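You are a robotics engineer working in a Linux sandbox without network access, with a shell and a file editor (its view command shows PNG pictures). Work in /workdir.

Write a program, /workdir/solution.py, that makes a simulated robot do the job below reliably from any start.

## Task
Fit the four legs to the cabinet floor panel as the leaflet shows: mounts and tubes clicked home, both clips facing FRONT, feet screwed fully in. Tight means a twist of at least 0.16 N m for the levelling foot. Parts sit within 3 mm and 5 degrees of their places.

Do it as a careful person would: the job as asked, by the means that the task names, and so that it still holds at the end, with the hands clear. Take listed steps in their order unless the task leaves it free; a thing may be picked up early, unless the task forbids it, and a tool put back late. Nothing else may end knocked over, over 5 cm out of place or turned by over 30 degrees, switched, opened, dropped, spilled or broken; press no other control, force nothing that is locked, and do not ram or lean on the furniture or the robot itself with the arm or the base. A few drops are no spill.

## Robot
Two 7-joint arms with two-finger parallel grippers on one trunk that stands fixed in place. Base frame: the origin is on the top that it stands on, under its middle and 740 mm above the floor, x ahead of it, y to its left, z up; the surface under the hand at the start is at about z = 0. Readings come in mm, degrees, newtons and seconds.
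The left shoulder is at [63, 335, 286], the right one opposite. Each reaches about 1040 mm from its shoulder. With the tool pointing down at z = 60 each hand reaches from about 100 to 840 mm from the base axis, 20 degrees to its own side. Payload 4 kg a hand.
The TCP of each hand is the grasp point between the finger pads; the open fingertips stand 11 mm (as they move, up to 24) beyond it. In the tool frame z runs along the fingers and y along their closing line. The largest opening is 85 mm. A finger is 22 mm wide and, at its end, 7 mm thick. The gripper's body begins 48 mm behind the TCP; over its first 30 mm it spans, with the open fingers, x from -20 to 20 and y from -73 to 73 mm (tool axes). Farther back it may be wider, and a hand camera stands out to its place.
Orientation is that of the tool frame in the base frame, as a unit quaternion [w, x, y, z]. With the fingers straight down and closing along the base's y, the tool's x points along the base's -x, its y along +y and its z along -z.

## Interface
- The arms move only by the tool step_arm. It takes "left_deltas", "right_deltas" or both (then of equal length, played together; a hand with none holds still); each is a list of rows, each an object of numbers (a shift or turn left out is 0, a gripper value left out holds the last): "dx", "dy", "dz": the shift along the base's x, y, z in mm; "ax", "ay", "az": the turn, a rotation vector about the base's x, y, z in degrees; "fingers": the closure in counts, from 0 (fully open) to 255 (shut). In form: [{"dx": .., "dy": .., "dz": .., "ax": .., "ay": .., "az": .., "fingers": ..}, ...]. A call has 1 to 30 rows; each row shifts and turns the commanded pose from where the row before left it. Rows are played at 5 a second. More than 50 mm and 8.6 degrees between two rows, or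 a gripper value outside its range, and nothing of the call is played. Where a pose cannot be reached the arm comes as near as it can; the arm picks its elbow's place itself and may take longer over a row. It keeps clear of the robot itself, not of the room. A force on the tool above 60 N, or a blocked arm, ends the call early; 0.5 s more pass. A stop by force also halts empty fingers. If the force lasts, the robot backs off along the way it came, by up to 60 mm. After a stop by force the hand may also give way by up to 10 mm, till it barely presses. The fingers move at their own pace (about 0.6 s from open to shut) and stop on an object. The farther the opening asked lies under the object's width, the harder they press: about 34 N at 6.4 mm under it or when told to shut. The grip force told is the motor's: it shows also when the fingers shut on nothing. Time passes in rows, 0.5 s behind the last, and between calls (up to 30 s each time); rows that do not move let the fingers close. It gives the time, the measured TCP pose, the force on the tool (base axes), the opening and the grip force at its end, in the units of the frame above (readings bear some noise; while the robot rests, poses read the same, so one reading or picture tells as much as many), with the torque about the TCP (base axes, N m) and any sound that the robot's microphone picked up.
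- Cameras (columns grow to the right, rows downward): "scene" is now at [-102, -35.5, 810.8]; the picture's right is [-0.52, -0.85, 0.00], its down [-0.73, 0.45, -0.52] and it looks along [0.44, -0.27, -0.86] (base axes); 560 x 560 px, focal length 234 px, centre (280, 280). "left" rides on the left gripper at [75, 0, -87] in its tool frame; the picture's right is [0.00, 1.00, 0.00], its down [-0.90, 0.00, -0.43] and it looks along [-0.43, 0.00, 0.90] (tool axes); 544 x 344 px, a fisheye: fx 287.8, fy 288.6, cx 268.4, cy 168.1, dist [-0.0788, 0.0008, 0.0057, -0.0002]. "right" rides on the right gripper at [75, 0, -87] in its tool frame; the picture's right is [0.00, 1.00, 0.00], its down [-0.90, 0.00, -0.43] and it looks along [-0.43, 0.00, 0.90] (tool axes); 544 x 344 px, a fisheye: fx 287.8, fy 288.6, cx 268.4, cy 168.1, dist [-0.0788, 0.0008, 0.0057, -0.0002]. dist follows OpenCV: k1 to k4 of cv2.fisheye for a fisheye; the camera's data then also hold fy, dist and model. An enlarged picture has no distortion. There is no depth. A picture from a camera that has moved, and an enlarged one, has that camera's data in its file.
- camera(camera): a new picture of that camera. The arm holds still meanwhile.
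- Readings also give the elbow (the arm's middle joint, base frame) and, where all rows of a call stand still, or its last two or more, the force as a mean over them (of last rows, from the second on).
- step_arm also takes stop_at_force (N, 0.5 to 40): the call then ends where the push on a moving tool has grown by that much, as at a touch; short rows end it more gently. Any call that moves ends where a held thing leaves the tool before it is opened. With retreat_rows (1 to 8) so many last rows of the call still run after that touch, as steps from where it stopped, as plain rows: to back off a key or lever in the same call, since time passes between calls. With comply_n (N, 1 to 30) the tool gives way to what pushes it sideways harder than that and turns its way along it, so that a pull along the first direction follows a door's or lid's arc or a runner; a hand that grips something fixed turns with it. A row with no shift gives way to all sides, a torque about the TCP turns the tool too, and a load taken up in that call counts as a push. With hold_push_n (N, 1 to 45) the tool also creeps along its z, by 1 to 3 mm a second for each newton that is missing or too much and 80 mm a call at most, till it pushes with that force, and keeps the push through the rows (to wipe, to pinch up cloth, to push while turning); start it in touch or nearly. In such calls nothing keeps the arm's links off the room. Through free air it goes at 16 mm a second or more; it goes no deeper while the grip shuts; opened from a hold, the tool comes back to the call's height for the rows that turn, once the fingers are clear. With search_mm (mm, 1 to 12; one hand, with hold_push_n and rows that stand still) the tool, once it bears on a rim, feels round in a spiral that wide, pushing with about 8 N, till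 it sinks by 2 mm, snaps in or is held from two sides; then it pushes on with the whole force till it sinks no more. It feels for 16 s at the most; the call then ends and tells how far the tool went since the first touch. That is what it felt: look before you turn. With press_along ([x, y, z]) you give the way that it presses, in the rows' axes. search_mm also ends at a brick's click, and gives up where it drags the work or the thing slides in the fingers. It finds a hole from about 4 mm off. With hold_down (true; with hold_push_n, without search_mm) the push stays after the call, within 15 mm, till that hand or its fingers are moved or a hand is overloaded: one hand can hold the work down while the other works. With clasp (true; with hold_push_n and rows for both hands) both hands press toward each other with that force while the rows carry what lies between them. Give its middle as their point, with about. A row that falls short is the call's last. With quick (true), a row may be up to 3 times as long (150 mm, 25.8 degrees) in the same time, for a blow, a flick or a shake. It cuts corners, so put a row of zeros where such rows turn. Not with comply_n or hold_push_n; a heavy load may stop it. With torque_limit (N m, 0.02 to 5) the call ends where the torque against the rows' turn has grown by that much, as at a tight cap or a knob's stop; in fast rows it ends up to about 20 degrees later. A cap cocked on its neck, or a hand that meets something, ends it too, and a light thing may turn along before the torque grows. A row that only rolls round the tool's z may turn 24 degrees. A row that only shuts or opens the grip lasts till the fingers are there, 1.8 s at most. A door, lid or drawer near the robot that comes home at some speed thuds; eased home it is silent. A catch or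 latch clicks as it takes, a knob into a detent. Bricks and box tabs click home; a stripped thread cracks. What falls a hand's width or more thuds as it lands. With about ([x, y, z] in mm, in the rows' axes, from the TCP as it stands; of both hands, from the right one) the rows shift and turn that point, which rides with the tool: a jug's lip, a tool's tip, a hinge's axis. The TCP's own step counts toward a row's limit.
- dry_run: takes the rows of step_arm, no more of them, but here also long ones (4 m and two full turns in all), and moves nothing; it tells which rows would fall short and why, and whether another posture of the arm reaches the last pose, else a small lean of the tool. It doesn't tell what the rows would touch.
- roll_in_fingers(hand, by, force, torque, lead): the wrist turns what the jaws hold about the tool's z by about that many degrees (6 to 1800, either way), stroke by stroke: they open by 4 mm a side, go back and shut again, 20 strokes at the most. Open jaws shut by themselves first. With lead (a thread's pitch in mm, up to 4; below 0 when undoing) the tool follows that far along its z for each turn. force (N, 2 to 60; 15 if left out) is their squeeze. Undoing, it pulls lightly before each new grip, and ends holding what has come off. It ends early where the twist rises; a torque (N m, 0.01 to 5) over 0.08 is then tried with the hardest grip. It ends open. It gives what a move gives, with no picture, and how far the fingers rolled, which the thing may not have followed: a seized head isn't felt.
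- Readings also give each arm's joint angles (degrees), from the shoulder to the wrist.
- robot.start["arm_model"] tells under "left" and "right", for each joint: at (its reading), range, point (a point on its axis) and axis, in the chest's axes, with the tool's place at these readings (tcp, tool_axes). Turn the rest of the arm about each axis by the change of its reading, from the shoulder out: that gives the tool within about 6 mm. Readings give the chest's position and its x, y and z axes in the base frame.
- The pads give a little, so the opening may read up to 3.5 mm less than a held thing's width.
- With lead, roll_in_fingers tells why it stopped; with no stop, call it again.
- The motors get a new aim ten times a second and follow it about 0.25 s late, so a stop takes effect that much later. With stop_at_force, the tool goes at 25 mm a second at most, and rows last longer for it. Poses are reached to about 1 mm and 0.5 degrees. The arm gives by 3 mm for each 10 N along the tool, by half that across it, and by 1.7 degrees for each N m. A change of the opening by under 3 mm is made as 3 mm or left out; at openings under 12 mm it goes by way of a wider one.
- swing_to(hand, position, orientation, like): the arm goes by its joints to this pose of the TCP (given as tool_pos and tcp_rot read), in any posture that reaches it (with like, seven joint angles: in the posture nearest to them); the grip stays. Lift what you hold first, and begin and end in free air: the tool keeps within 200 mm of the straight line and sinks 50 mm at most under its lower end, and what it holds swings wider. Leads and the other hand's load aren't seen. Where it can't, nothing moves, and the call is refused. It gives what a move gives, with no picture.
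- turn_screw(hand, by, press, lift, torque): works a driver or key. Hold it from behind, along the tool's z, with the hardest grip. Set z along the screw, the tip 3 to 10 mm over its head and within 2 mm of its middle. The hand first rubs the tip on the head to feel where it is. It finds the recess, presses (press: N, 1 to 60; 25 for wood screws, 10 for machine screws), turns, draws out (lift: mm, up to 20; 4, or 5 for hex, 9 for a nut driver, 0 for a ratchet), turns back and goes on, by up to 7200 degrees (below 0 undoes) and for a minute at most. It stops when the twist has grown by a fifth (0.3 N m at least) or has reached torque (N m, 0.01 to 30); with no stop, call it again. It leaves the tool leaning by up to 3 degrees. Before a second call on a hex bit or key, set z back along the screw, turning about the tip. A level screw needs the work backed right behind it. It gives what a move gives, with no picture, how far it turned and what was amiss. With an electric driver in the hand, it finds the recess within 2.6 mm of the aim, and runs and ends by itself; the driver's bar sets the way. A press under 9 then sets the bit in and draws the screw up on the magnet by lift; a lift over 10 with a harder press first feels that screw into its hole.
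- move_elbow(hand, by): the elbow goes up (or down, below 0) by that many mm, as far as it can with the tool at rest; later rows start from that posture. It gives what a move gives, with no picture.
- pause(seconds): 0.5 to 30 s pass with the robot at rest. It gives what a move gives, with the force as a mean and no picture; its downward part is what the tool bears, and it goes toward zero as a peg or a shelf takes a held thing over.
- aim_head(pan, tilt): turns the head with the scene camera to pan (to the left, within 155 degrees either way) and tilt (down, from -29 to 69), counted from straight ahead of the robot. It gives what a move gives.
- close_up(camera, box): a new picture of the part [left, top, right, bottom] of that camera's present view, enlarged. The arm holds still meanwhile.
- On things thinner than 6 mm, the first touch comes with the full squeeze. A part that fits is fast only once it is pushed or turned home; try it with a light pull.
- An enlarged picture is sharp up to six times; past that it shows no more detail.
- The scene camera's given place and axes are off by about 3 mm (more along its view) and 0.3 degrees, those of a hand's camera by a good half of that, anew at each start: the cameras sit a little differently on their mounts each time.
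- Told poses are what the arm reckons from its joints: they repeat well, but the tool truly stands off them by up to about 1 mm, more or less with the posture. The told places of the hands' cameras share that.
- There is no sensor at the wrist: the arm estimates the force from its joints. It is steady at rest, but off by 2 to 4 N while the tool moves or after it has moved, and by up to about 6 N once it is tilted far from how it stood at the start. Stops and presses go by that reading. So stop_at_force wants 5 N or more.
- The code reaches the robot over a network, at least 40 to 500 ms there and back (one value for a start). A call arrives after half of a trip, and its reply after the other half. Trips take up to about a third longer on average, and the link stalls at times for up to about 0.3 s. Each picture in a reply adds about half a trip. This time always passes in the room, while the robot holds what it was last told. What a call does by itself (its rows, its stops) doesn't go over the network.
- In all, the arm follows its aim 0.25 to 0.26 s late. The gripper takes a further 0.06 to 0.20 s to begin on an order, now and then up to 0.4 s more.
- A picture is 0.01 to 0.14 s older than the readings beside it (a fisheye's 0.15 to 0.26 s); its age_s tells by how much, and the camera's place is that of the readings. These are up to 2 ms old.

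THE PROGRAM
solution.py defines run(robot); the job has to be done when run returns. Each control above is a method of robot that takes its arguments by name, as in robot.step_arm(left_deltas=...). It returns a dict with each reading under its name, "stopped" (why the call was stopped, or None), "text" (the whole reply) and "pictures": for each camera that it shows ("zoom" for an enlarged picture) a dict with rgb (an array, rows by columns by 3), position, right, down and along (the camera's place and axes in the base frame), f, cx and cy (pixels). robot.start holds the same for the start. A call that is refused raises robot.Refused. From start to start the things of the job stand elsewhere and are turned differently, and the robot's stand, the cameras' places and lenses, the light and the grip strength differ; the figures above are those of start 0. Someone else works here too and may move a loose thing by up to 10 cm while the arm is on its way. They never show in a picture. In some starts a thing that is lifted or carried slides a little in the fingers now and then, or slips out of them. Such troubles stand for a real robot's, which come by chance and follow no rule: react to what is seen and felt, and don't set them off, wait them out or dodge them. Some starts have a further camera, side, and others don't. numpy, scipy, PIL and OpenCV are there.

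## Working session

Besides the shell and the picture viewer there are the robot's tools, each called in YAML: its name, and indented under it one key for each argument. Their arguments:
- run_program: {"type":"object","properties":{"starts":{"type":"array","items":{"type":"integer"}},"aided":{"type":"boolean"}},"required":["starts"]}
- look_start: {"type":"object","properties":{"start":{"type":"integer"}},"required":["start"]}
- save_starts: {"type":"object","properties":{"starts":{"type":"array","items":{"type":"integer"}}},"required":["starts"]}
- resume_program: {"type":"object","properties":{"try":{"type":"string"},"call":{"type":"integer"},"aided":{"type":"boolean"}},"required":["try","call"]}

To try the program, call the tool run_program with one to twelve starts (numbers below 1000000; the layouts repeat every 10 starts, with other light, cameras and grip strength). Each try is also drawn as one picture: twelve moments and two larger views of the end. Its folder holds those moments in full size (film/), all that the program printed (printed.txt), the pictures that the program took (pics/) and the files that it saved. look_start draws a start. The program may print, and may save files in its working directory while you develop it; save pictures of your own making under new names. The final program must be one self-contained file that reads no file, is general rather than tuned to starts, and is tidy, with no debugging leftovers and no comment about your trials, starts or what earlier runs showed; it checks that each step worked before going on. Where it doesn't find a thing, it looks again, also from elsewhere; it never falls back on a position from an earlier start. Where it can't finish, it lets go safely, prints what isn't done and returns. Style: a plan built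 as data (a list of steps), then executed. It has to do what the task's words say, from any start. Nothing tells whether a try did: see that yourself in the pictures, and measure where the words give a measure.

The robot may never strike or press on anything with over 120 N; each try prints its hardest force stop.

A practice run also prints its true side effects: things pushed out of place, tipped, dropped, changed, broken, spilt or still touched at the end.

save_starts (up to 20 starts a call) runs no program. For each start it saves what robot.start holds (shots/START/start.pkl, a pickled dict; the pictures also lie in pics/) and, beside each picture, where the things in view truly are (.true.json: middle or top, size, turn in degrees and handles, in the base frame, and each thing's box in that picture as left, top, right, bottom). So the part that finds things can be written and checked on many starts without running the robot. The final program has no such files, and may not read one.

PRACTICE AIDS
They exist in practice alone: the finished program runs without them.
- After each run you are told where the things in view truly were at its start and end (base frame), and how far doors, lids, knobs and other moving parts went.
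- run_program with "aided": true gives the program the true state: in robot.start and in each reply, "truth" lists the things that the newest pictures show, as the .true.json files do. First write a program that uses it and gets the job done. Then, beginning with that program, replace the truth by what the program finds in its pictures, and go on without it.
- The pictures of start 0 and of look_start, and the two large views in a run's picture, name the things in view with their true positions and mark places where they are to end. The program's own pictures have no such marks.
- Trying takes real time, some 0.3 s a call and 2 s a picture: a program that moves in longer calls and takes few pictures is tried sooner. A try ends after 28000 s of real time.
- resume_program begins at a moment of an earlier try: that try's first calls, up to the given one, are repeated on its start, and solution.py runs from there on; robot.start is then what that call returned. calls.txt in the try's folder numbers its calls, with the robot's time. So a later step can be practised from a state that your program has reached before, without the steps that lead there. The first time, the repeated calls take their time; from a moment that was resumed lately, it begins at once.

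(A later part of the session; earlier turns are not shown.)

```bash
cd /workdir/dev; ls -la . src; wc -l src/*; cat build.sh; cat src/a_geom.py src/b_models.py
```

```text
.:
total 144
drwxr-xr-x 3 agent agent 4096 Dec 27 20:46 .
drwxr-xr-x 8 agent agent 4096 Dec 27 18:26 ..
-rw-r--r-- 1 agent agent 4088 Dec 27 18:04 base.py
-rwxr-xr-x 1 agent agent  228 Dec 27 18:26 build.sh
-rwxr-xr-x 1 agent agent  373 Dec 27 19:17 lg.sh
-rw-r--r-- 1 agent agent 1837 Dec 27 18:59 lib.py
-rw-r--r-- 1 agent agent  410 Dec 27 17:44 mont.py
-rwxr-xr-x 1 agent agent  616 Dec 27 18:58 ov.sh
-rwxr-xr-x 1 agent agent  368 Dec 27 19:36 sq.sh
drwxr-xr-x 2 agent agent 4096 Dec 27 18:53 src
-rw-r--r-- 1 agent agent  366 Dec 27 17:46 t1.py
-rw-r--r-- 1 agent agent 1435 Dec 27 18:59 t10.py
-rw-r--r-- 1 agent agent  587 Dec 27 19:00 t11.py
-rw-r--r-- 1 agent agent  753 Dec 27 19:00 t12.py
-rw-r--r-- 1 agent agent  572 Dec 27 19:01 t13.py
-rw-r--r-- 1 agent agent  619 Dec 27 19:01 t14.py
-rw-r--r-- 1 agent agent 3176 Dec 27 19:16 t15.py
-rw-r--r-- 1 agent agent  789 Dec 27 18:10 t2.py
-rw-r--r-- 1 agent agent  307 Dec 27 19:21 t20.py
-rw-r--r-- 1 agent agent  281 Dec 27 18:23 t3.py
-rw-r--r-- 1 agent agent 1001 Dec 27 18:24 t4.py
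-rw-r--r-- 1 agent agent 1678 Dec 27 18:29 t5.py
-rw-r--r-- 1 agent agent 1189 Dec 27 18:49 t6.py
-rw-r--r-- 1 agent agent 1352 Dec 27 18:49 t7.py
-rw-r--r-- 1 agent agent  412 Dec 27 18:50 t8.py
-rw-r--r-- 1 agent agent  604 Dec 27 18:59 t9.py
-rw-r--r-- 1 agent agent 1170 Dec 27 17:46 util.py
-rw-r--r-- 1 agent agent 2210 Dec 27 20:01 x_e1.py
-rw-r--r-- 1 agent agent 1689 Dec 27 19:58 x_e2.py
-rw-r--r-- 1 agent agent 1209 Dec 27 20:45 x_e3.py
-rw-r--r-- 1 agent agent  188 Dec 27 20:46 x_e4.py
-rw-r--r-- 1 agent agent 4206 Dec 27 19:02 x_log.py
-rw-r--r-- 1 agent agent 1460 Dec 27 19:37 x_model.py
-rw-r--r-- 1 agent agent  234 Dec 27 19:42 x_res.py
-rw-r--r-- 1 agent agent 2065 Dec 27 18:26 x_survey.py

src:
total 84
drwxr-xr-x 2 agent agent  4096 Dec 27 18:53 .
drwxr-xr-x 3 agent agent  4096 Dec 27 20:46 ..
-rw-r--r-- 1 agent agent  3863 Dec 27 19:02 a_geom.py
-rw-r--r-- 1 agent agent 12307 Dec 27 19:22 b_models.py
-rw-r--r-- 1 agent agent 15535 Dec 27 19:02 c_vision.py
-rw-r--r-- 1 agent agent 11564 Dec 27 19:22 d_arm.py
-rw-r--r-- 1 agent agent  4771 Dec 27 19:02 e_world.py
-rw-r--r-- 1 agent agent 19786 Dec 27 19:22 f_job.py
  110 src/a_geom.py
  238 src/b_models.py
  298 src/c_vision.py
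  229 src/d_arm.py
  104 src/e_world.py
  407 src/f_job.py
 1386 total
#!/bin/bash
# build.sh [extra.py ...]: concatenates the sources and extras into solution.py
cd /workdir/dev
cat src/[a-y]_*.py "$@" > /workdir/solution.py
python3 -m py_compile /workdir/solution.py && wc -l /workdir/solution.py
"""Fits four legs to the cabinet floor panel: mounts, tubes, two clips, feet.

Lengths are mm and angles degrees; poses are 4 x 4 matrices in the base frame.
"""
import cv2
import numpy as np
from scipy.optimize import least_squares, linear_sum_assignment
from scipy.spatial.transform import Rotation

# ---------------------------------------------------------------- geometry

UP = np.array([0.0, 0.0, 1.0])
FINGERS_DOWN = np.diag([1.0, -1.0, -1.0, 1.0])


def frame(place=(0, 0, 0), yaw=0.0, pitch=0.0, roll=0.0):
    """Pose (or stack of poses) from a place and turns about z, y and x."""
    place = np.asarray(place, float)
    x, y, z, a, b, c = np.broadcast_arrays(place[..., 0], place[..., 1], place[..., 2],
                                           np.radians(yaw), np.radians(pitch), np.radians(roll))
    ca, sa, cb, sb, cc, sc = np.cos(a), np.sin(a), np.cos(b), np.sin(b), np.cos(c), np.sin(c)
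    zero = np.zeros_like(x)
    rows = [[ca * cb, ca * sb * sc - sa * cc, ca * sb * cc + sa * sc, x],
            [sa * cb, sa * sb * sc + ca * cc, sa * sb * cc - ca * sc, y],
            [-sb, cb * sc, cb * cc, z],
            [zero, zero, zero, zero + 1]]
    return np.moveaxis(np.array(rows), (0, 1), (-2, -1))


def tool(place, yaw, tilt=0.0, roll=0.0):
    """Tool pose whose camera side heads to yaw and whose wrist leans that way by tilt."""
    return frame(place, yaw, tilt, roll) @ FINGERS_DOWN


def angles(pose):
    """Yaw, pitch and roll of a pose."""
    return np.degrees(np.stack([np.arctan2(pose[..., 1, 0], pose[..., 0, 0]),
                                np.arcsin(np.clip(-pose[..., 2, 0], -1, 1)),
                                np.arctan2(pose[..., 2, 1], pose[..., 2, 2])], -1))


def yaw_of(pose):
    return angles(pose)[..., 0]


def lean_of(pose):
    """Angle between a pose's z and the vertical."""
    return np.degrees(np.arccos(np.clip(pose[..., 2, 2], -1, 1)))


def wrap(angle, period=360.0):
    return (angle + period / 2) % period - period / 2


def inverse(pose):
    return np.linalg.inv(pose)


def apply(pose, points):
    """Points of a pose's own frame in the frame that the pose is given in."""
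    points = np.asarray(points, float)
    moved = points @ np.swapaxes(pose[..., :3, :3], -1, -2)
    return moved + (pose[..., None, :3, 3] if points.ndim > 1 else pose[..., :3, 3])


def shifted(pose, by):
    return frame(by) @ pose


def raised(pose, height):
    return shifted(pose, (0, 0, height))


def nudge(step):
    """Pose from a shift and a rotation vector."""
    pose = frame(step[:3])
    pose[:3, :3] = Rotation.from_rotvec(step[3:], degrees=True).as_matrix()
    return pose


def difference(start, end):
    """Shift and rotation vector, along the base axes, that lead from one pose to another."""
    turn = Rotation.from_matrix(end[..., :3, :3] @ np.swapaxes(start[..., :3, :3], -1, -2))
    return np.concatenate([end[..., :3, 3] - start[..., :3, 3], turn.as_rotvec(degrees=True)], -1)


def apart(a, b):
    """Level distance between two poses."""
    return np.linalg.norm(a[..., :2, 3] - b[..., :2, 3], axis=-1)


def unit(vectors):
    return vectors / np.maximum(np.linalg.norm(vectors, axis=-1, keepdims=True), 1e-9)


def arc(radius, centre=(0, 0), start=0.0, end=360.0, pieces=None):
    pieces = pieces or max(3, int(abs(end - start) / 360 * max(16, 3.2 * radius)))
    turn = np.radians(np.linspace(start, end, pieces + 1))
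    return np.c_[np.cos(turn), np.sin(turn)] * radius + centre


def rectangle(x0, x1, y0, y1, corner=0.0):
    """Closed anticlockwise outline."""
    corners = [(x1 - corner, y1 - corner), (x0 + corner, y1 - corner),
               (x0 + corner, y0 + corner), (x1 - corner, y0 + corner)]
    if corner:
        corners = np.vstack([arc(corner, c, 90 * k, 90 * k + 90, 5) for k, c in enumerate(corners)])
    return np.vstack([corners, corners[:1]])


# ---------------------------------------------------------------- shapes of the things

GREY, WARM, BLUE = range(3)  # picture channels: brightness, wood against grey, white against wood

# The panel's frame lies on its top, amid the holes, with FRONT toward -x.
PANEL_TOP = 19.0
SITES = {"back left": (80, 95), "back right": (80, -95), "front left": (-80, 95), "front right": (-80, -95)}
HOLES = np.array([(x, y + side) for x, y in SITES.values() for side in (-32, 32)], float)
LETTERING = np.array([(x, y, 0) for x in range(-128, -111) for y in range(-42, 43)], float)


class Shape:
    """A thing as the camera knows it: convex solids, which hide, and edges, which show.

    An edge counts where it lies on the outline of the whole; a mark counts wherever its face is
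    seen. `sign` tells whether the outer side is the brighter one (0: either).
    """

    def __init__(self, middle=0.0, least=40, channel=WARM, sign=1, spacing=2.0):
        self.middle, self.least = middle * UP, least
        self.channel, self.sign, self.spacing = channel, sign, spacing
        self.solids, self.cones, self.corners = [], [], np.zeros((0, 3))
        self.table = np.zeros((0, 16))

    def line(self, start, end, face, side, mark=False, channel=None, sign=None, weight=1.0):
        start, along = np.asarray(start, float), np.subtract(end, start)
        count = max(1, round(np.linalg.norm(along) / self.spacing))
        rest = np.r_[unit(along), face, side, mark, self.channel if channel is None else channel,
                     self.sign if sign is None else sign, weight]
        points = start + np.outer((np.arange(count) + 0.5) / count, along)
        self.table = np.vstack([self.table, np.c_[points, np.tile(rest, (count, 1))]])

    def rim(self, outline, z, up=1, **kind):
        """Edges round a level face; the outer side lies to the right of the outline's run."""
        for a, b in zip(outline[:-1], outline[1:]):
            side = unit(np.array([b[1] - a[1], a[0] - b[0], 0.0]))
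            self.line(np.r_[a, z], np.r_[b, z], up * UP, side, **kind)

    def solid(self, outline, z0, z1, inset=0.3):
        run = np.diff(outline, axis=0)
        sides = unit(np.c_[run[:, 1], -run[:, 0], np.zeros(len(run))])
        planes = np.c_[sides, np.sum(sides[:, :2] * outline[:-1], 1)]
        planes = np.vstack([planes, [0, 0, 1, z1], [0, 0, -1, -z0]])
        self.solids.append(planes - [0, 0, 0, inset])
        self.corners = np.vstack([self.corners] + [np.c_[outline, np.full(len(outline), z)] for z in (z0, z1)])
        return sides

    def prism(self, outline, z0, z1, weight=1.0):
        sides = self.solid(outline, z0, z1)
        self.rim(outline, z0, -1, weight=weight)
        self.rim(outline, z1, weight=weight)
        if len(sides) == 4:
            for corner, before, after in zip(outline, np.roll(sides, 1, 0), sides):
                self.line(np.r_[corner, z0], np.r_[corner, z1], before, after, weight=weight)

    def cylinder(self, radius, z0, z1, centre=(0, 0), weight=1.0, top=True):
        self.solid(arc(radius, centre, pieces=20), z0, z1, 0.2)
        self.cones.append((centre, radius, z0, z1, weight))
        self.rim(arc(radius, centre), z0, -1, weight=weight)
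        if top:
            self.rim(arc(radius, centre), z1, weight=weight)

    def hides(self, eye, points, beyond=False):
        """Which lines of sight run through a solid, ahead of their points or (beyond) anywhere."""
        hidden = np.zeros(len(points), bool)
        for planes in self.solids:
            rate = (points - eye) @ planes[:, :3].T
            reach = (planes[:, 3] - planes[:, :3] @ eye) / np.where(abs(rate) < 1e-9, 1e-9, rate)
            enter = np.where(rate < -1e-9, reach, 0).max(1)
            leave = np.where(rate > -1e-9, reach, np.where(beyond, 9.0, 1.0)[..., None]).min(1)
            hidden |= enter < leave
        return hidden

    def edges(self, eye):
        """Edge points seen from the eye: rows of point, tangent, outward, channel, sign, weight."""
        table = self.table
        sight = unit(eye - table[:, :3])
        face, side = np.sum(sight * table[:, 6:9], 1), np.sum(sight * table[:, 9:12], 1)
        mark = table[:, 12] > 0
        outward = table[:, 9:12] + table[:, 6:9] * ~mark[:, None]
        rows = np.c_[table[:, :6], outward, table[:, 13:], mark][np.where(mark, face > 0.15, face * side < 0)]
        for centre, radius, z0, z1, weight in self.cones:
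            off = eye[:2] - centre
            if np.hypot(*off) > 1.3 * radius:
                heights = np.arange(z0 + self.spacing / 2, z1, self.spacing)
                for way in (-1, 1):
                    turn = np.arctan2(off[1], off[0]) + way * np.arccos(radius / np.hypot(*off))
                    out = np.array([np.cos(turn), np.sin(turn), 0])
                    points = np.r_[centre, 0] + radius * out + np.outer(heights, UP)
                    rest = np.r_[UP, out, self.channel, self.sign, weight, 0]
                    rows = np.vstack([rows, np.c_[points, np.tile(rest, (len(points), 1))]])
        return rows[~self.hides(eye, rows[:, :3], rows[:, 12] == 0), :12]


def mount_shape():
    """Origin under the middle of the plate, x along the plate."""
    shape = Shape(12, 100)
    shape.prism(rectangle(-41.8, 41.8, -23.8, 23.8, 9), 0, 4.3)
    shape.cylinder(20.9, 4, 28.5, top=False)
    shape.rim(arc(20.5), 28.5, mark=True, channel=GREY, sign=0, weight=0.5)
    shape.rim(rectangle(-12.55, 12.55, -12.55, 12.55), 28.5, mark=True, channel=GREY, sign=1)
    for x in (-32, 32):
        shape.cylinder(4.8, -11, 0, (x, 0), top=False)
        shape.rim(arc(4.1, (x, 0)), 5.7, mark=True, channel=GREY, sign=-1)
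    return shape


def tube_shape(spigot=True, body=1.0):
    """Origin under the spigot, x square to one of its sides; `body` weighs the outline."""
    shape = Shape(60, 80)
    shape.cylinder(16.9, 19.5, 88.8, weight=body)
    shape.rim(arc(11.3), 88.7, mark=True, channel=GREY, sign=1)
    shape.rim(arc(12.3), 89.8, mark=True, channel=GREY, sign=0)
    shape.rim(arc(16), 89.8, mark=True, channel=GREY, sign=0)
    if spigot:
        outline = rectangle(-11.9, 11.9, -11.9, 11.9, 1.5)
        shape.solid(outline, 0.5, 20)
        for start, end in zip(outline[5:-1:6], outline[6::6]):
            shape.line(np.r_[start, 0.5], np.r_[end, 0.5], -UP, np.r_[unit(start + end), 0], weight=4.0)
        for corner in rectangle(-10.4, 10.4, -10.4, 10.4)[:4]:
            shape.cones.append((corner, 1.5, 0.5, 20, 2.0))
    return shape


def clip_shape(near=True):
    """Origin under the middle of the ring, the plate toward -x; from afar it is just white."""
    shape = Shape(16, 70, BLUE, 0 if near else -1)
    for start in range(30, 330, 30):
        first, last = max(start - 2, 30), min(start + 32, 330)
        piece = np.vstack([arc(21, (0, 0), first, last, 2), arc(17.4, (0, 0), last, first, 1)])
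        shape.solid(np.vstack([piece, piece[:1]]), 1.8, 17.4)
    shape.solid(rectangle(-24.5, -19, -8, 8), 1.8, 17.4)
    shape.prism(rectangle(-27.7, -24.6, -20.8, 20.8), 0.2, 27.7)
    ring = np.vstack([arc(21, (0, 0), 203, 330), arc(17.2, (0, 0), 330, 30), arc(21, (0, 0), 30, 157)])
    shape.rim(ring, 17.4, mark=True)
    shape.rim(ring, 1.8, -1, mark=not near)
    for way in (-1, 1) if near else ():
        out = np.array([np.cos(np.radians(30)), way * np.sin(np.radians(30)), 0])
        for radius, side in ((21, out), (17.2, -out)):
            shape.line(radius * out + 1.8 * UP, radius * out + 17.4 * UP, way * np.cross(out, UP), side)
        for x, face in ((-24, 1), (-28.2, -1)):
            dot = np.c_[np.full(11, x), arc(1.9, (13.8 * way, 20.4), pieces=10)]
            for start, end in zip(dot[:-1], dot[1:]):
                shape.line(start, end, (face, 0, 0), unit(start + end - 2 * dot[:-1].mean(0)), True, GREY, 1, 3.0)
    return shape


def foot_shape():
    """Origin under the stem."""
    shape = Shape(38, 60)
    shape.cylinder(10, 0, 22, weight=0.3, top=False)
    shape.cylinder(17, 22, 32, weight=0.3, top=False)
    shape.cylinder(25.3, 33.2, 43, weight=0.3)
    shape.rim(arc(18), 45, mark=True, channel=GREY, sign=-1, weight=2.0)
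    return shape


def holes_shape(centres):
    shape = Shape(0, 10 * len(centres), GREY)
    for centre in centres:
        shape.rim(arc(5.2, centre), 0, mark=True)
    return shape


def leaflet_shape():
    """The leaflet's face; origin in the middle of its lower edge, x toward its back."""
    shape = Shape(0, 80, BLUE, -1, 8.0)
    corners = np.array([[0, -210, 0], [140, -210, 265], [140, 210, 265], [0, 210, 0.0]])
    face = unit(np.array([-265.0, 0, 140]))
    for start, end in zip(corners, np.roll(corners, -1, 0)):
        shape.line(start, end, face, unit(np.cross(end - start, face)), mark=True)
    shape.solid(rectangle(0, 193, -210, 210), 0, 265)
    shape.solids[0] = np.vstack([shape.solids[0], np.r_[face, -0.3]])
    return shape


def finger_shape(width):
    """The gripper at an opening, in the tool's frame."""
    shape = Shape()
    for y0, y1, x, z0, z1 in ((0, 8, 11.5, -18, tip_reach(width) + 0.5), (5, 16, 9, -12, 14),
                              (3, 32, 19, -60, -10), (-width, 0, 30, -100, -48)):
        shape.solid(rectangle(-x, x, width / 2 + y0, width / 2 + y1), z0, z1, -0.5)
        shape.solid(rectangle(-x, x, -width / 2 - y1, -width / 2 - y0), z0, z1, -0.5)
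    return shape


def tip_reach(width):
    """How far the fingertips stand beyond the TCP."""
    return np.sqrt(57.15 ** 2 - (width / 2 - 5.2) ** 2) - 32.3


class Kind:
    """A sort of part. Heights count from the part's origin, `seat` from the panel's top.

    rests: resting poses, each with the yaws to try; floors: least scores of a scan and of a fit;
    footprint: half sizes and rounding; turns: those about z that leave it as it was;
    width, opening: the fingers on it and round it; jaws: the ways that they may face;
    contact, tip: heights of the grip and of the fingertips; entry: how far it slides in;
    push: the force that clicks it home; yaw: its turn on the panel.
    """

    def __init__(self, name, count, shape, **traits):
        self.name, self.count, self.shape, self.far_shape, self.standing = name, count, shape, shape, shape
        self.top, self.jaws, self.push, self.yaw = shape.corners[:, 2].max(), np.arange(0, 360, 15), 0, 0.0
        self.__dict__.update(traits)

    def grasp(self, jaw, tilt):
        """The tool's pose in the part's frame."""
        lean = np.radians(tilt)
        overlap = np.maximum((self.contact - self.tip - 11 * abs(np.sin(lean))) / np.cos(lean), 6.5)
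        back = np.multiply.outer(overlap - tip_reach(self.width), UP)
        return tool(self.contact * UP, jaw, tilt) @ frame(back)

    def blindness(self, jaw, tilt):
        """How badly the hand's camera sees the part's turn, or how ill the part sits, in a grasp."""
        jaw = np.radians(jaw)
        if self is TUBE:
            return np.maximum(-tilt, 0) / 2 + abs(np.cos(2 * jaw))
        return {MOUNT: abs(np.cos(jaw)), CLIP: 8 * abs(np.sin(jaw))}.get(self, 0)


MOUNT = Kind("mount", 4, mount_shape(), rests=[(frame(19 * UP), np.arange(0, 180, 7.5))], floors=(0.68, 0.72),
             footprint=(33, 15, 9), turns=(0, 180), width=41.5, opening=62, contact=19, tip=7,
             seat=0, entry=11, push=42, yaw=90.0)
TUBE = Kind("tube", 4, tube_shape(), far_shape=tube_shape(False), standing=tube_shape(False, 0.3),
            rests=[(frame(10 * UP), [0])], floors=(0.66, 0.42), footprint=(0, 0, 17), turns=(0, 90, 180, 270), width=34, opening=56,
            contact=68, tip=51.5, seat=9, entry=20, push=30)
CLIP = Kind("clip", 2, clip_shape(), far_shape=clip_shape(False), rests=[(frame(), np.arange(0, 360, 12))], floors=(0.58, 0.55),
            footprint=(12, 6, 16), turns=(0,), width=42, opening=54, contact=15, tip=6, jaws=np.array([0, 15, -15, 180, 165, -165]),
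            seat=29, entry=70, yaw=1.5)
FOOT = Kind("foot", 4, foot_shape(), rests=[(frame(), [0]), (frame(8 * UP), [0])], floors=(0.78, 0.8),
            footprint=(0, 0, 26), turns=np.arange(0, 360, 15), width=51.5, opening=68, contact=38, tip=30.5,
            seat=89, entry=10)
KINDS = (MOUNT, FOOT, CLIP, TUBE)
HOLE_PAIR, LEAFLET = holes_shape([(0, -32), (0, 32)]), leaflet_shape()
THREAD_PITCH, THREAD_LENGTH = 4.0, 12.0
```

```bash
cd /workdir/dev; cat src/c_vision.py
```

```text
# ---------------------------------------------------------------- seeing

CELL = 48.0


class View:
    """A picture with its camera's pose; `blockers` are (shape, pose) pairs that may hide things."""

    def __init__(self, picture, pose=None, blockers=()):
        self.picture, self.blockers = picture, list(blockers)
        self.pose = camera_pose(picture) if pose is None else pose
        red, green, blue = cv2.split(cv2.GaussianBlur(picture["rgb"].astype(np.float32), (0, 0), 0.6))
        self.channels = [np.log((red + 2 * green + blue) / 4 + 10),
                         np.log(np.maximum(red - 0.55 * blue, 0) + 10), np.log(blue + 15)]
        self.size = np.array(red.shape[::-1])

    @property
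    def eye(self):
        return self.pose[:3, 3]

    def project(self, points):
        return project(self.picture, self.pose, points)

    def scale(self, point):
        """Pixels a mm at a point."""
        return self.picture["f"] / np.linalg.norm(point - self.eye)

    def shows(self, points, border=2):
        pixels = self.project(points)
        shown = np.all((pixels > border) & (pixels < self.size - 1 - border), -1)
        for shape, pose in self.blockers:
            back = inverse(pose)
            shown &= ~shape.hides(apply(back, self.eye), apply(back, points))
        return shown

    def edges(self, shape, pose):
        """The shape's edge rows that the picture shows, their pixels and their outward normals."""
        rows = shape.edges(apply(inverse(pose), self.eye))
        rows = rows[self.shows(apply(pose, rows[:, :3]))]
        pixels, ahead, outside = (self.project(apply(pose, rows[:, :3] + 0.1 * step))
                                  for step in (0, rows[:, 3:6], rows[:, 6:9]))
        normals = unit(ahead - pixels) @ [[0, 1], [-1, 0]]
        return rows, pixels, normals * np.sign(np.sum(normals * (outside - pixels), 1))[:, None]

    def steps(self, rows, pixels, normals, reach, scale, count=3):
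        """The strongest steps in brightness across each edge: their offsets and strengths."""
        blur = max(0.8, 0.12 * scale)
        pitch = blur / 2
        offsets = np.arange(-int(reach / pitch) - 6, int(reach / pitch) + 7) * pitch
        profiles = np.zeros((len(rows), len(offsets)), np.float32)
        for along in np.linspace(-0.6, 0.6, 5) * scale:
            at = (pixels + along * normals @ [[0, 1], [-1, 0]])[:, None] + offsets[:, None] * normals[:, None]
            for channel in np.unique(rows[:, 9]).astype(int):
                own = rows[:, 9] == channel
                profiles[own] += cv2.remap(self.channels[channel], at[own].astype(np.float32), None,
                                           cv2.INTER_LINEAR, borderMode=cv2.BORDER_REPLICATE) / 5
        taps = np.arange(-5, 6) * np.exp(-np.arange(-5, 6) ** 2 / 8)
        rise = cv2.filter2D(profiles, -1, (taps / taps[6:].sum())[None].astype(np.float32))[:, 5:-5]
        rise = np.where(rows[:, 10:11] == 0, abs(rise), rise * rows[:, 10:11])
        before, middle, after = rise[:, :-2], rise[:, 1:-1], rise[:, 2:]
        peaks = np.where((middle > before) & (middle >= after), middle, 0)
        places = offsets[6:-6] + pitch * (after - before) / np.maximum(4 * middle - 2 * before - 2 * after, 1e-6)
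        best = np.argsort(-peaks, 1)[:, :count]
        peaks = np.take_along_axis(peaks, best, 1)
        strength = np.clip((peaks - 0.03) / 0.09, 0, 1) * np.sqrt(np.clip(peaks / (peaks[:, :1] + 1e-6), 0, 1))
        return np.where(peaks > 0, np.take_along_axis(places, best, 1), 0), strength


def camera_pose(picture):
    pose = frame(picture["position"])
    axes = np.c_[picture["right"], picture["down"], picture["along"]]
    pose[:3, :3] = Rotation.from_matrix(axes).as_matrix()
    return pose


def project(lens, pose, points):
    """Pixels (column, row) of points for a camera at a pose."""
    x, y, z = np.moveaxis((points - pose[:3, 3]) @ pose[:3, :3], -1, 0)
    if lens.get("model") == "fisheye":
        off = np.maximum(np.hypot(x, y), 1e-9)
        angle = np.minimum(np.arctan2(off, z), 1.5)
        gain = angle * (1 + sum(k * angle ** (2 * n + 2) for n, k in enumerate(lens["dist"]))) / off
    else:
        gain = 1 / np.maximum(z, 1e-3)
    return np.stack([lens["cx"] - 0.5 + lens["f"] * x * gain,
                     lens["cy"] - 0.5 + lens.get("fy", lens["f"]) * y * gain], -1)


def match(rates, offsets, strength, weights, spread, sofar, reach, fine):
    """Robust linear fit of edge offsets (mm): the step, and how well each edge then agrees."""
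    step, prior = np.zeros(len(spread)), np.diag(1 / np.square(spread))
    for width in np.geomspace(max(reach / 2, fine), fine, 8):
        miss = offsets - (rates @ step)[:, None]
        belief = strength * np.exp(-0.5 * (miss / width) ** 2)
        belief *= (weights / (belief.sum(1) + 0.15) / (3 * width) ** 2)[:, None]
        step = np.linalg.solve(rates.T * belief.sum(1) @ rates + prior,
                               rates.T @ np.sum(belief * offsets, 1) - prior @ sofar)
    miss = offsets - (rates @ step)[:, None]
    return step, np.max(strength * np.exp(-0.5 * (miss / (2 * fine)) ** 4), 1)


def fit(view, shape, guess, spread, reach=2.5, axes=None):
    """Lays a shape's edges on those of the picture.

    `spread` tells how far the pose may be off along and about `axes` (the base's if None).
    Returns the pose, the share of its edges found, and their number.
    """
    axes = frame(guess[:3, 3]) if axes is None else axes
    local, total = inverse(axes) @ guess, np.zeros(6)
    pose, score, rows = guess, 0.0, ()
    scale = view.scale(apply(guess, shape.table[:, :3].mean(0)))
    fine = max(0.25, 0.5 / scale)
    for share in (1.0, 0.6, 0.4):
        span = max(reach * share, 4 * fine)
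        rows, pixels, normals = view.edges(shape, pose)
        if len(rows) < 10:
            return pose, 0.0, len(rows)
        offsets, strength = view.steps(rows, pixels, normals, span * scale, scale)
        moved = [view.project(apply(axes @ nudge(total + 0.1 * e) @ local, rows[:, :3])) for e in np.eye(6)]
        rates = np.sum((np.array(moved) - pixels) * normals, -1).T / (0.1 * scale)
        step, agree = match(rates, offsets / scale, strength, rows[:, 11], spread, total, span, fine)
        total = total + step
        pose, score = axes @ nudge(total) @ local, np.average(agree, weights=rows[:, 11])
    return pose, score, len(rows)


def refit(view, shape, guesses, spread, axes):
    """The best fit from the guesses and from starts to all sides of the best, while that helps."""
    best = max((fit(view, shape, guess, spread, axes=axes) for guess in guesses), key=lambda item: item[1])
    steps = [way * size for size in np.diag(spread) if size.max() > 1 for way in (-1.2, 1.2)]
    for _ in range(4):
        starts = [best[0]] + [axes @ nudge(step) @ inverse(axes) @ best[0] for step in steps]
        other = max((fit(view, shape, start, spread, axes=axes) for start in starts), key=lambda item: item[1])
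        gain, best = other[1] - best[1], max(best, other, key=lambda item: item[1])
        if gain < 0.02:
            break
    return fit(view, shape, best[0], spread, 1.2, axes)


class Slopes:
    """Directions of a picture's edges, coarse enough to search on a grid of `step` mm."""

    def __init__(self, view, scale, step=2.0):
        self.view, self.zoom = view, min(1.0, 3.0 / (step * scale))
        self.fields = []
        for channel in view.channels:
            small = cv2.resize(channel, None, fx=self.zoom, fy=self.zoom, interpolation=cv2.INTER_AREA)
            slope = np.dstack([cv2.Sobel(small, -1, 1, 0), cv2.Sobel(small, -1, 0, 1)]) / 4
            slope /= np.sqrt(np.sum(slope ** 2, 2, keepdims=True) + 0.1 ** 2)
            self.fields.append(cv2.GaussianBlur(slope, (0, 0), 0.3 * step * scale * self.zoom))

    def best(self, shape, pose, shifts):
        """The shift of the pose that lays the shape's edges best on the picture's: score and pose."""
        rows, pixels, normals = self.view.edges(shape, pose)
        if len(rows) < shape.least:
            return 0.0, pose
        thin = slice(None, None, max(1, len(rows) // 70))
        rows, pixels, normals = rows[thin], pixels[thin], normals[thin]
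        points = apply(pose, rows[:, :3])
        rates = np.stack([self.view.project(points + e) - pixels for e in np.eye(3)], 1)
        at = (((pixels[:, None] + shifts @ rates) + 0.5) * self.zoom - 0.5).astype(np.float32)
        total = np.zeros(len(shifts))
        for channel in np.unique(rows[:, 9]).astype(int):
            own = rows[:, 9] == channel
            slope = cv2.remap(self.fields[channel], at[own], None, cv2.INTER_LINEAR)
            along = slope[..., 0] * normals[own, :1] + slope[..., 1] * normals[own, 1:]
            sign = rows[own, 10:11]
            total += rows[own, 11] @ np.where(sign == 0, abs(along), np.maximum(along * sign, -0.1))
        return total.max() / rows[:, 11].sum(), shifted(pose, shifts[total.argmax()])


def grid(half, step):
    """Level shifts up to `half` either way."""
    line = np.arange(-int(half / step), int(half / step) + 1) * step
    return np.stack(np.meshgrid(line, line, 0.0), -1).reshape(-1, 3)


def search(view, shape, poses, shifts, keep=3):
    """The likeliest of the poses, each after its best shift."""
    slopes = Slopes(view, view.scale(poses[0][:3, 3]))
    found = sorted((slopes.best(shape, pose, shifts) for pose in poses), key=lambda item: -item[0])
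    return [pose for _, pose in found[:keep]]


def colour_maps(view):
    """Where a picture is dark or grey plastic, and where it is white and narrow."""
    red, _, blue = cv2.split(np.log(cv2.GaussianBlur(view.picture["rgb"].astype(np.float32), (0, 0), 0.8) + 10))
    warmth, grey = red - blue, view.channels[GREY]
    wooden = warmth > np.percentile(warmth[grey > np.percentile(grey, 30)], 55)
    wood_warmth, wood_grey = np.median(warmth[wooden]), np.median(grey[wooden])
    pale = warmth < wood_warmth - 0.22
    plastic = (pale & (grey < wood_grey + 0.15)) | (grey < wood_grey - 0.7)
    width = int(12 * view.scale(view.eye * [1, 1, 0])) | 1
    ridge = cv2.morphologyEx(view.channels[BLUE], cv2.MORPH_TOPHAT, np.ones((width, width), np.uint8))
    return plastic, pale & (ridge > 0.25)


def share_on(view, mask, places, pattern):
    """For each place, the share of the pattern's points round it that lie on the mask."""
    at = view.project(places[:, None] + pattern).astype(np.float32)
    return np.concatenate([cv2.remap(mask.astype(np.float32), chunk, None, cv2.INTER_NEAREST).mean(1)
                           for chunk in np.array_split(at, len(at) // 30000 + 1)])


def scan(view, shape, rests, cells, floor=0.25):
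    """Looks for a part in any of its resting poses in the cells: (score, pose) pairs, best first."""
    plastic, white = colour_maps(view)
    shifts, found = grid(CELL / 2, 2.0), []
    slopes = Slopes(view, view.scale(view.eye * [1, 1, 0]))
    for cell in cells[view.shows(cells + 20 * UP, -20) & (view.picture["f"] / np.linalg.norm(cells - view.eye, axis=1) > 0.45)]:
        for rest, yaws in rests:
            rest = shifted(rest, -apply(rest, shape.middle) * [1, 1, 0])
            places = apply(rest, shape.middle) + cell + shifts
            if shape.channel == BLUE:
                likely = share_on(view, white, places, np.c_[arc(19), np.zeros(61)]) > 0.25
            else:
                likely = share_on(view, plastic, places, grid(10, 5)) > 0.75
            if likely.any():
                found.append(max((slopes.best(shape, frame(cell, yaw) @ rest, shifts[likely]) for yaw in yaws),
                                 key=lambda item: item[0]))
    return sorted((item for item in found if item[0] > floor), key=lambda item: -item[0])


def sample(view, points):
    """Brightness at points."""
    at = view.project(points).astype(np.float32)
    return cv2.remap(view.channels[GREY], at.reshape(-1, at.shape[-2], 2), None, cv2.INTER_LINEAR)


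def dark_spots(view, centre, half=650, step=1.5):
    """Places at the height of the panel's top where a picture shows a spot of a hole's size."""
    line = np.arange(-half, half, step)
    plane = np.stack(np.meshgrid(centre[0] + line, centre[1] + line, PANEL_TOP), -1)[:, :, 0]
    grey = cv2.GaussianBlur(sample(view, plane), (0, 0), 1.8 / step)
    ring = np.zeros((15, 15), np.uint8)
    cv2.circle(ring, (7, 7), round(9 / step), 1)
    depth = cv2.erode(grey, ring) - grey
    peaks = (depth == cv2.dilate(depth, np.ones((7, 7), np.uint8))) & (depth > 0.15)
    return plane[peaks][view.shows(plane[peaks])]


def find_panel(view):
    """The panel's pose from its holes and its lettering, or None."""
    spots = dark_spots(view, view.eye + view.pose[:3, 2] * view.eye[2])
    gaps = spots[:, None] - spots
    best, most = None, 5
    for a, b in np.argwhere(abs(np.linalg.norm(gaps, axis=2) - 64) < 3):
        yaw = np.degrees(np.arctan2(gaps[a, b, 0], -gaps[a, b, 1]))
        for x, y in SITES.values():
            holes = apply(frame((spots[a] + spots[b]) / 2, yaw), np.c_[HOLES - (x, y), np.zeros(8)])
            misses = np.linalg.norm(holes[:, None] - spots, axis=2)
            near = misses.min(1) < 10
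            if near.sum() > most:
                seen, model = spots[misses.argmin(1)[near]], HOLES[near] @ [1, 1j]
                turn = np.vdot(model - model.mean(), seen[:, :2] @ [1, 1j])
                pose = frame(seen.mean(0), np.angle(turn, deg=True)) @ frame(np.r_[-HOLES[near].mean(0), 0])
                if abs(apply(pose, np.c_[HOLES[near], np.zeros(len(seen))]) - seen).max() < 3.5:
                    best, most = pose, near.sum()
    if best is None:
        return None
    ways = [best, best @ frame(yaw=180)]
    if not all(view.shows(apply(way, LETTERING)).mean() > 0.8 for way in ways):
        return None
    print_marks = [np.median(abs(sample(view, apply(way, LETTERING)) - sample(view, apply(way, LETTERING + (0, 4, 0)))))
                   for way in ways]
    return ways[int(np.argmax(print_marks))] if max(print_marks) > 2 * min(print_marks) else None


def find_leaflet(view, panel):
    """The pose of the leaflet that stands by the panel, and how well it shows."""
    shape, shifts = LEAFLET, grid(100, 8.0)
    slopes = Slopes(view, view.scale(panel[:3, 3]), 8.0)
    poses = [frame(panel[:3, 3] * [1, 1, 0] + (x, y, 0), yaw)
             for x in (0, 200, 400) for y in (-200, 0, 200) for yaw in range(-45, 46, 3)]
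    _, pose = max((slopes.best(shape, pose, shifts) for pose in poses), key=lambda item: item[0])
    return fit(view, shape, pose, [10, 10, 0.01, 0.01, 0.01, 3], 16.0)[:2]


def calibrate(views, shape, guess):
    """How the camera truly sits against its supposed pose, from views of one level thing."""
    sightings = []
    for view in views:
        pose, score, _ = fit(view, shape, guess, [4, 4, 2, 0.3, 0.3, 2], 6.0)
        if score > 0.6:
            sightings.append((view, view.project(apply(pose, shape.table[::5, :3]))))
    if len(sightings) < len(views) - 1:
        return None

    def misses(values):
        points = apply(guess @ frame(values[6:9], values[9]), shape.table[::5, :3])
        seen = [(project(view.picture, view.pose @ nudge(values[:6]), points) - pixels).ravel()
                / (view.scale(guess[:3, 3]) * 0.15 * np.sqrt(len(points))) for view, pixels in sightings]
        return np.concatenate(seen + [values / [3, 3, 3, 0.25, 0.25, 0.25, 9, 9, 0.3, 9]])

    values = least_squares(misses, np.zeros(10)).x
    return nudge(values[:6])
```

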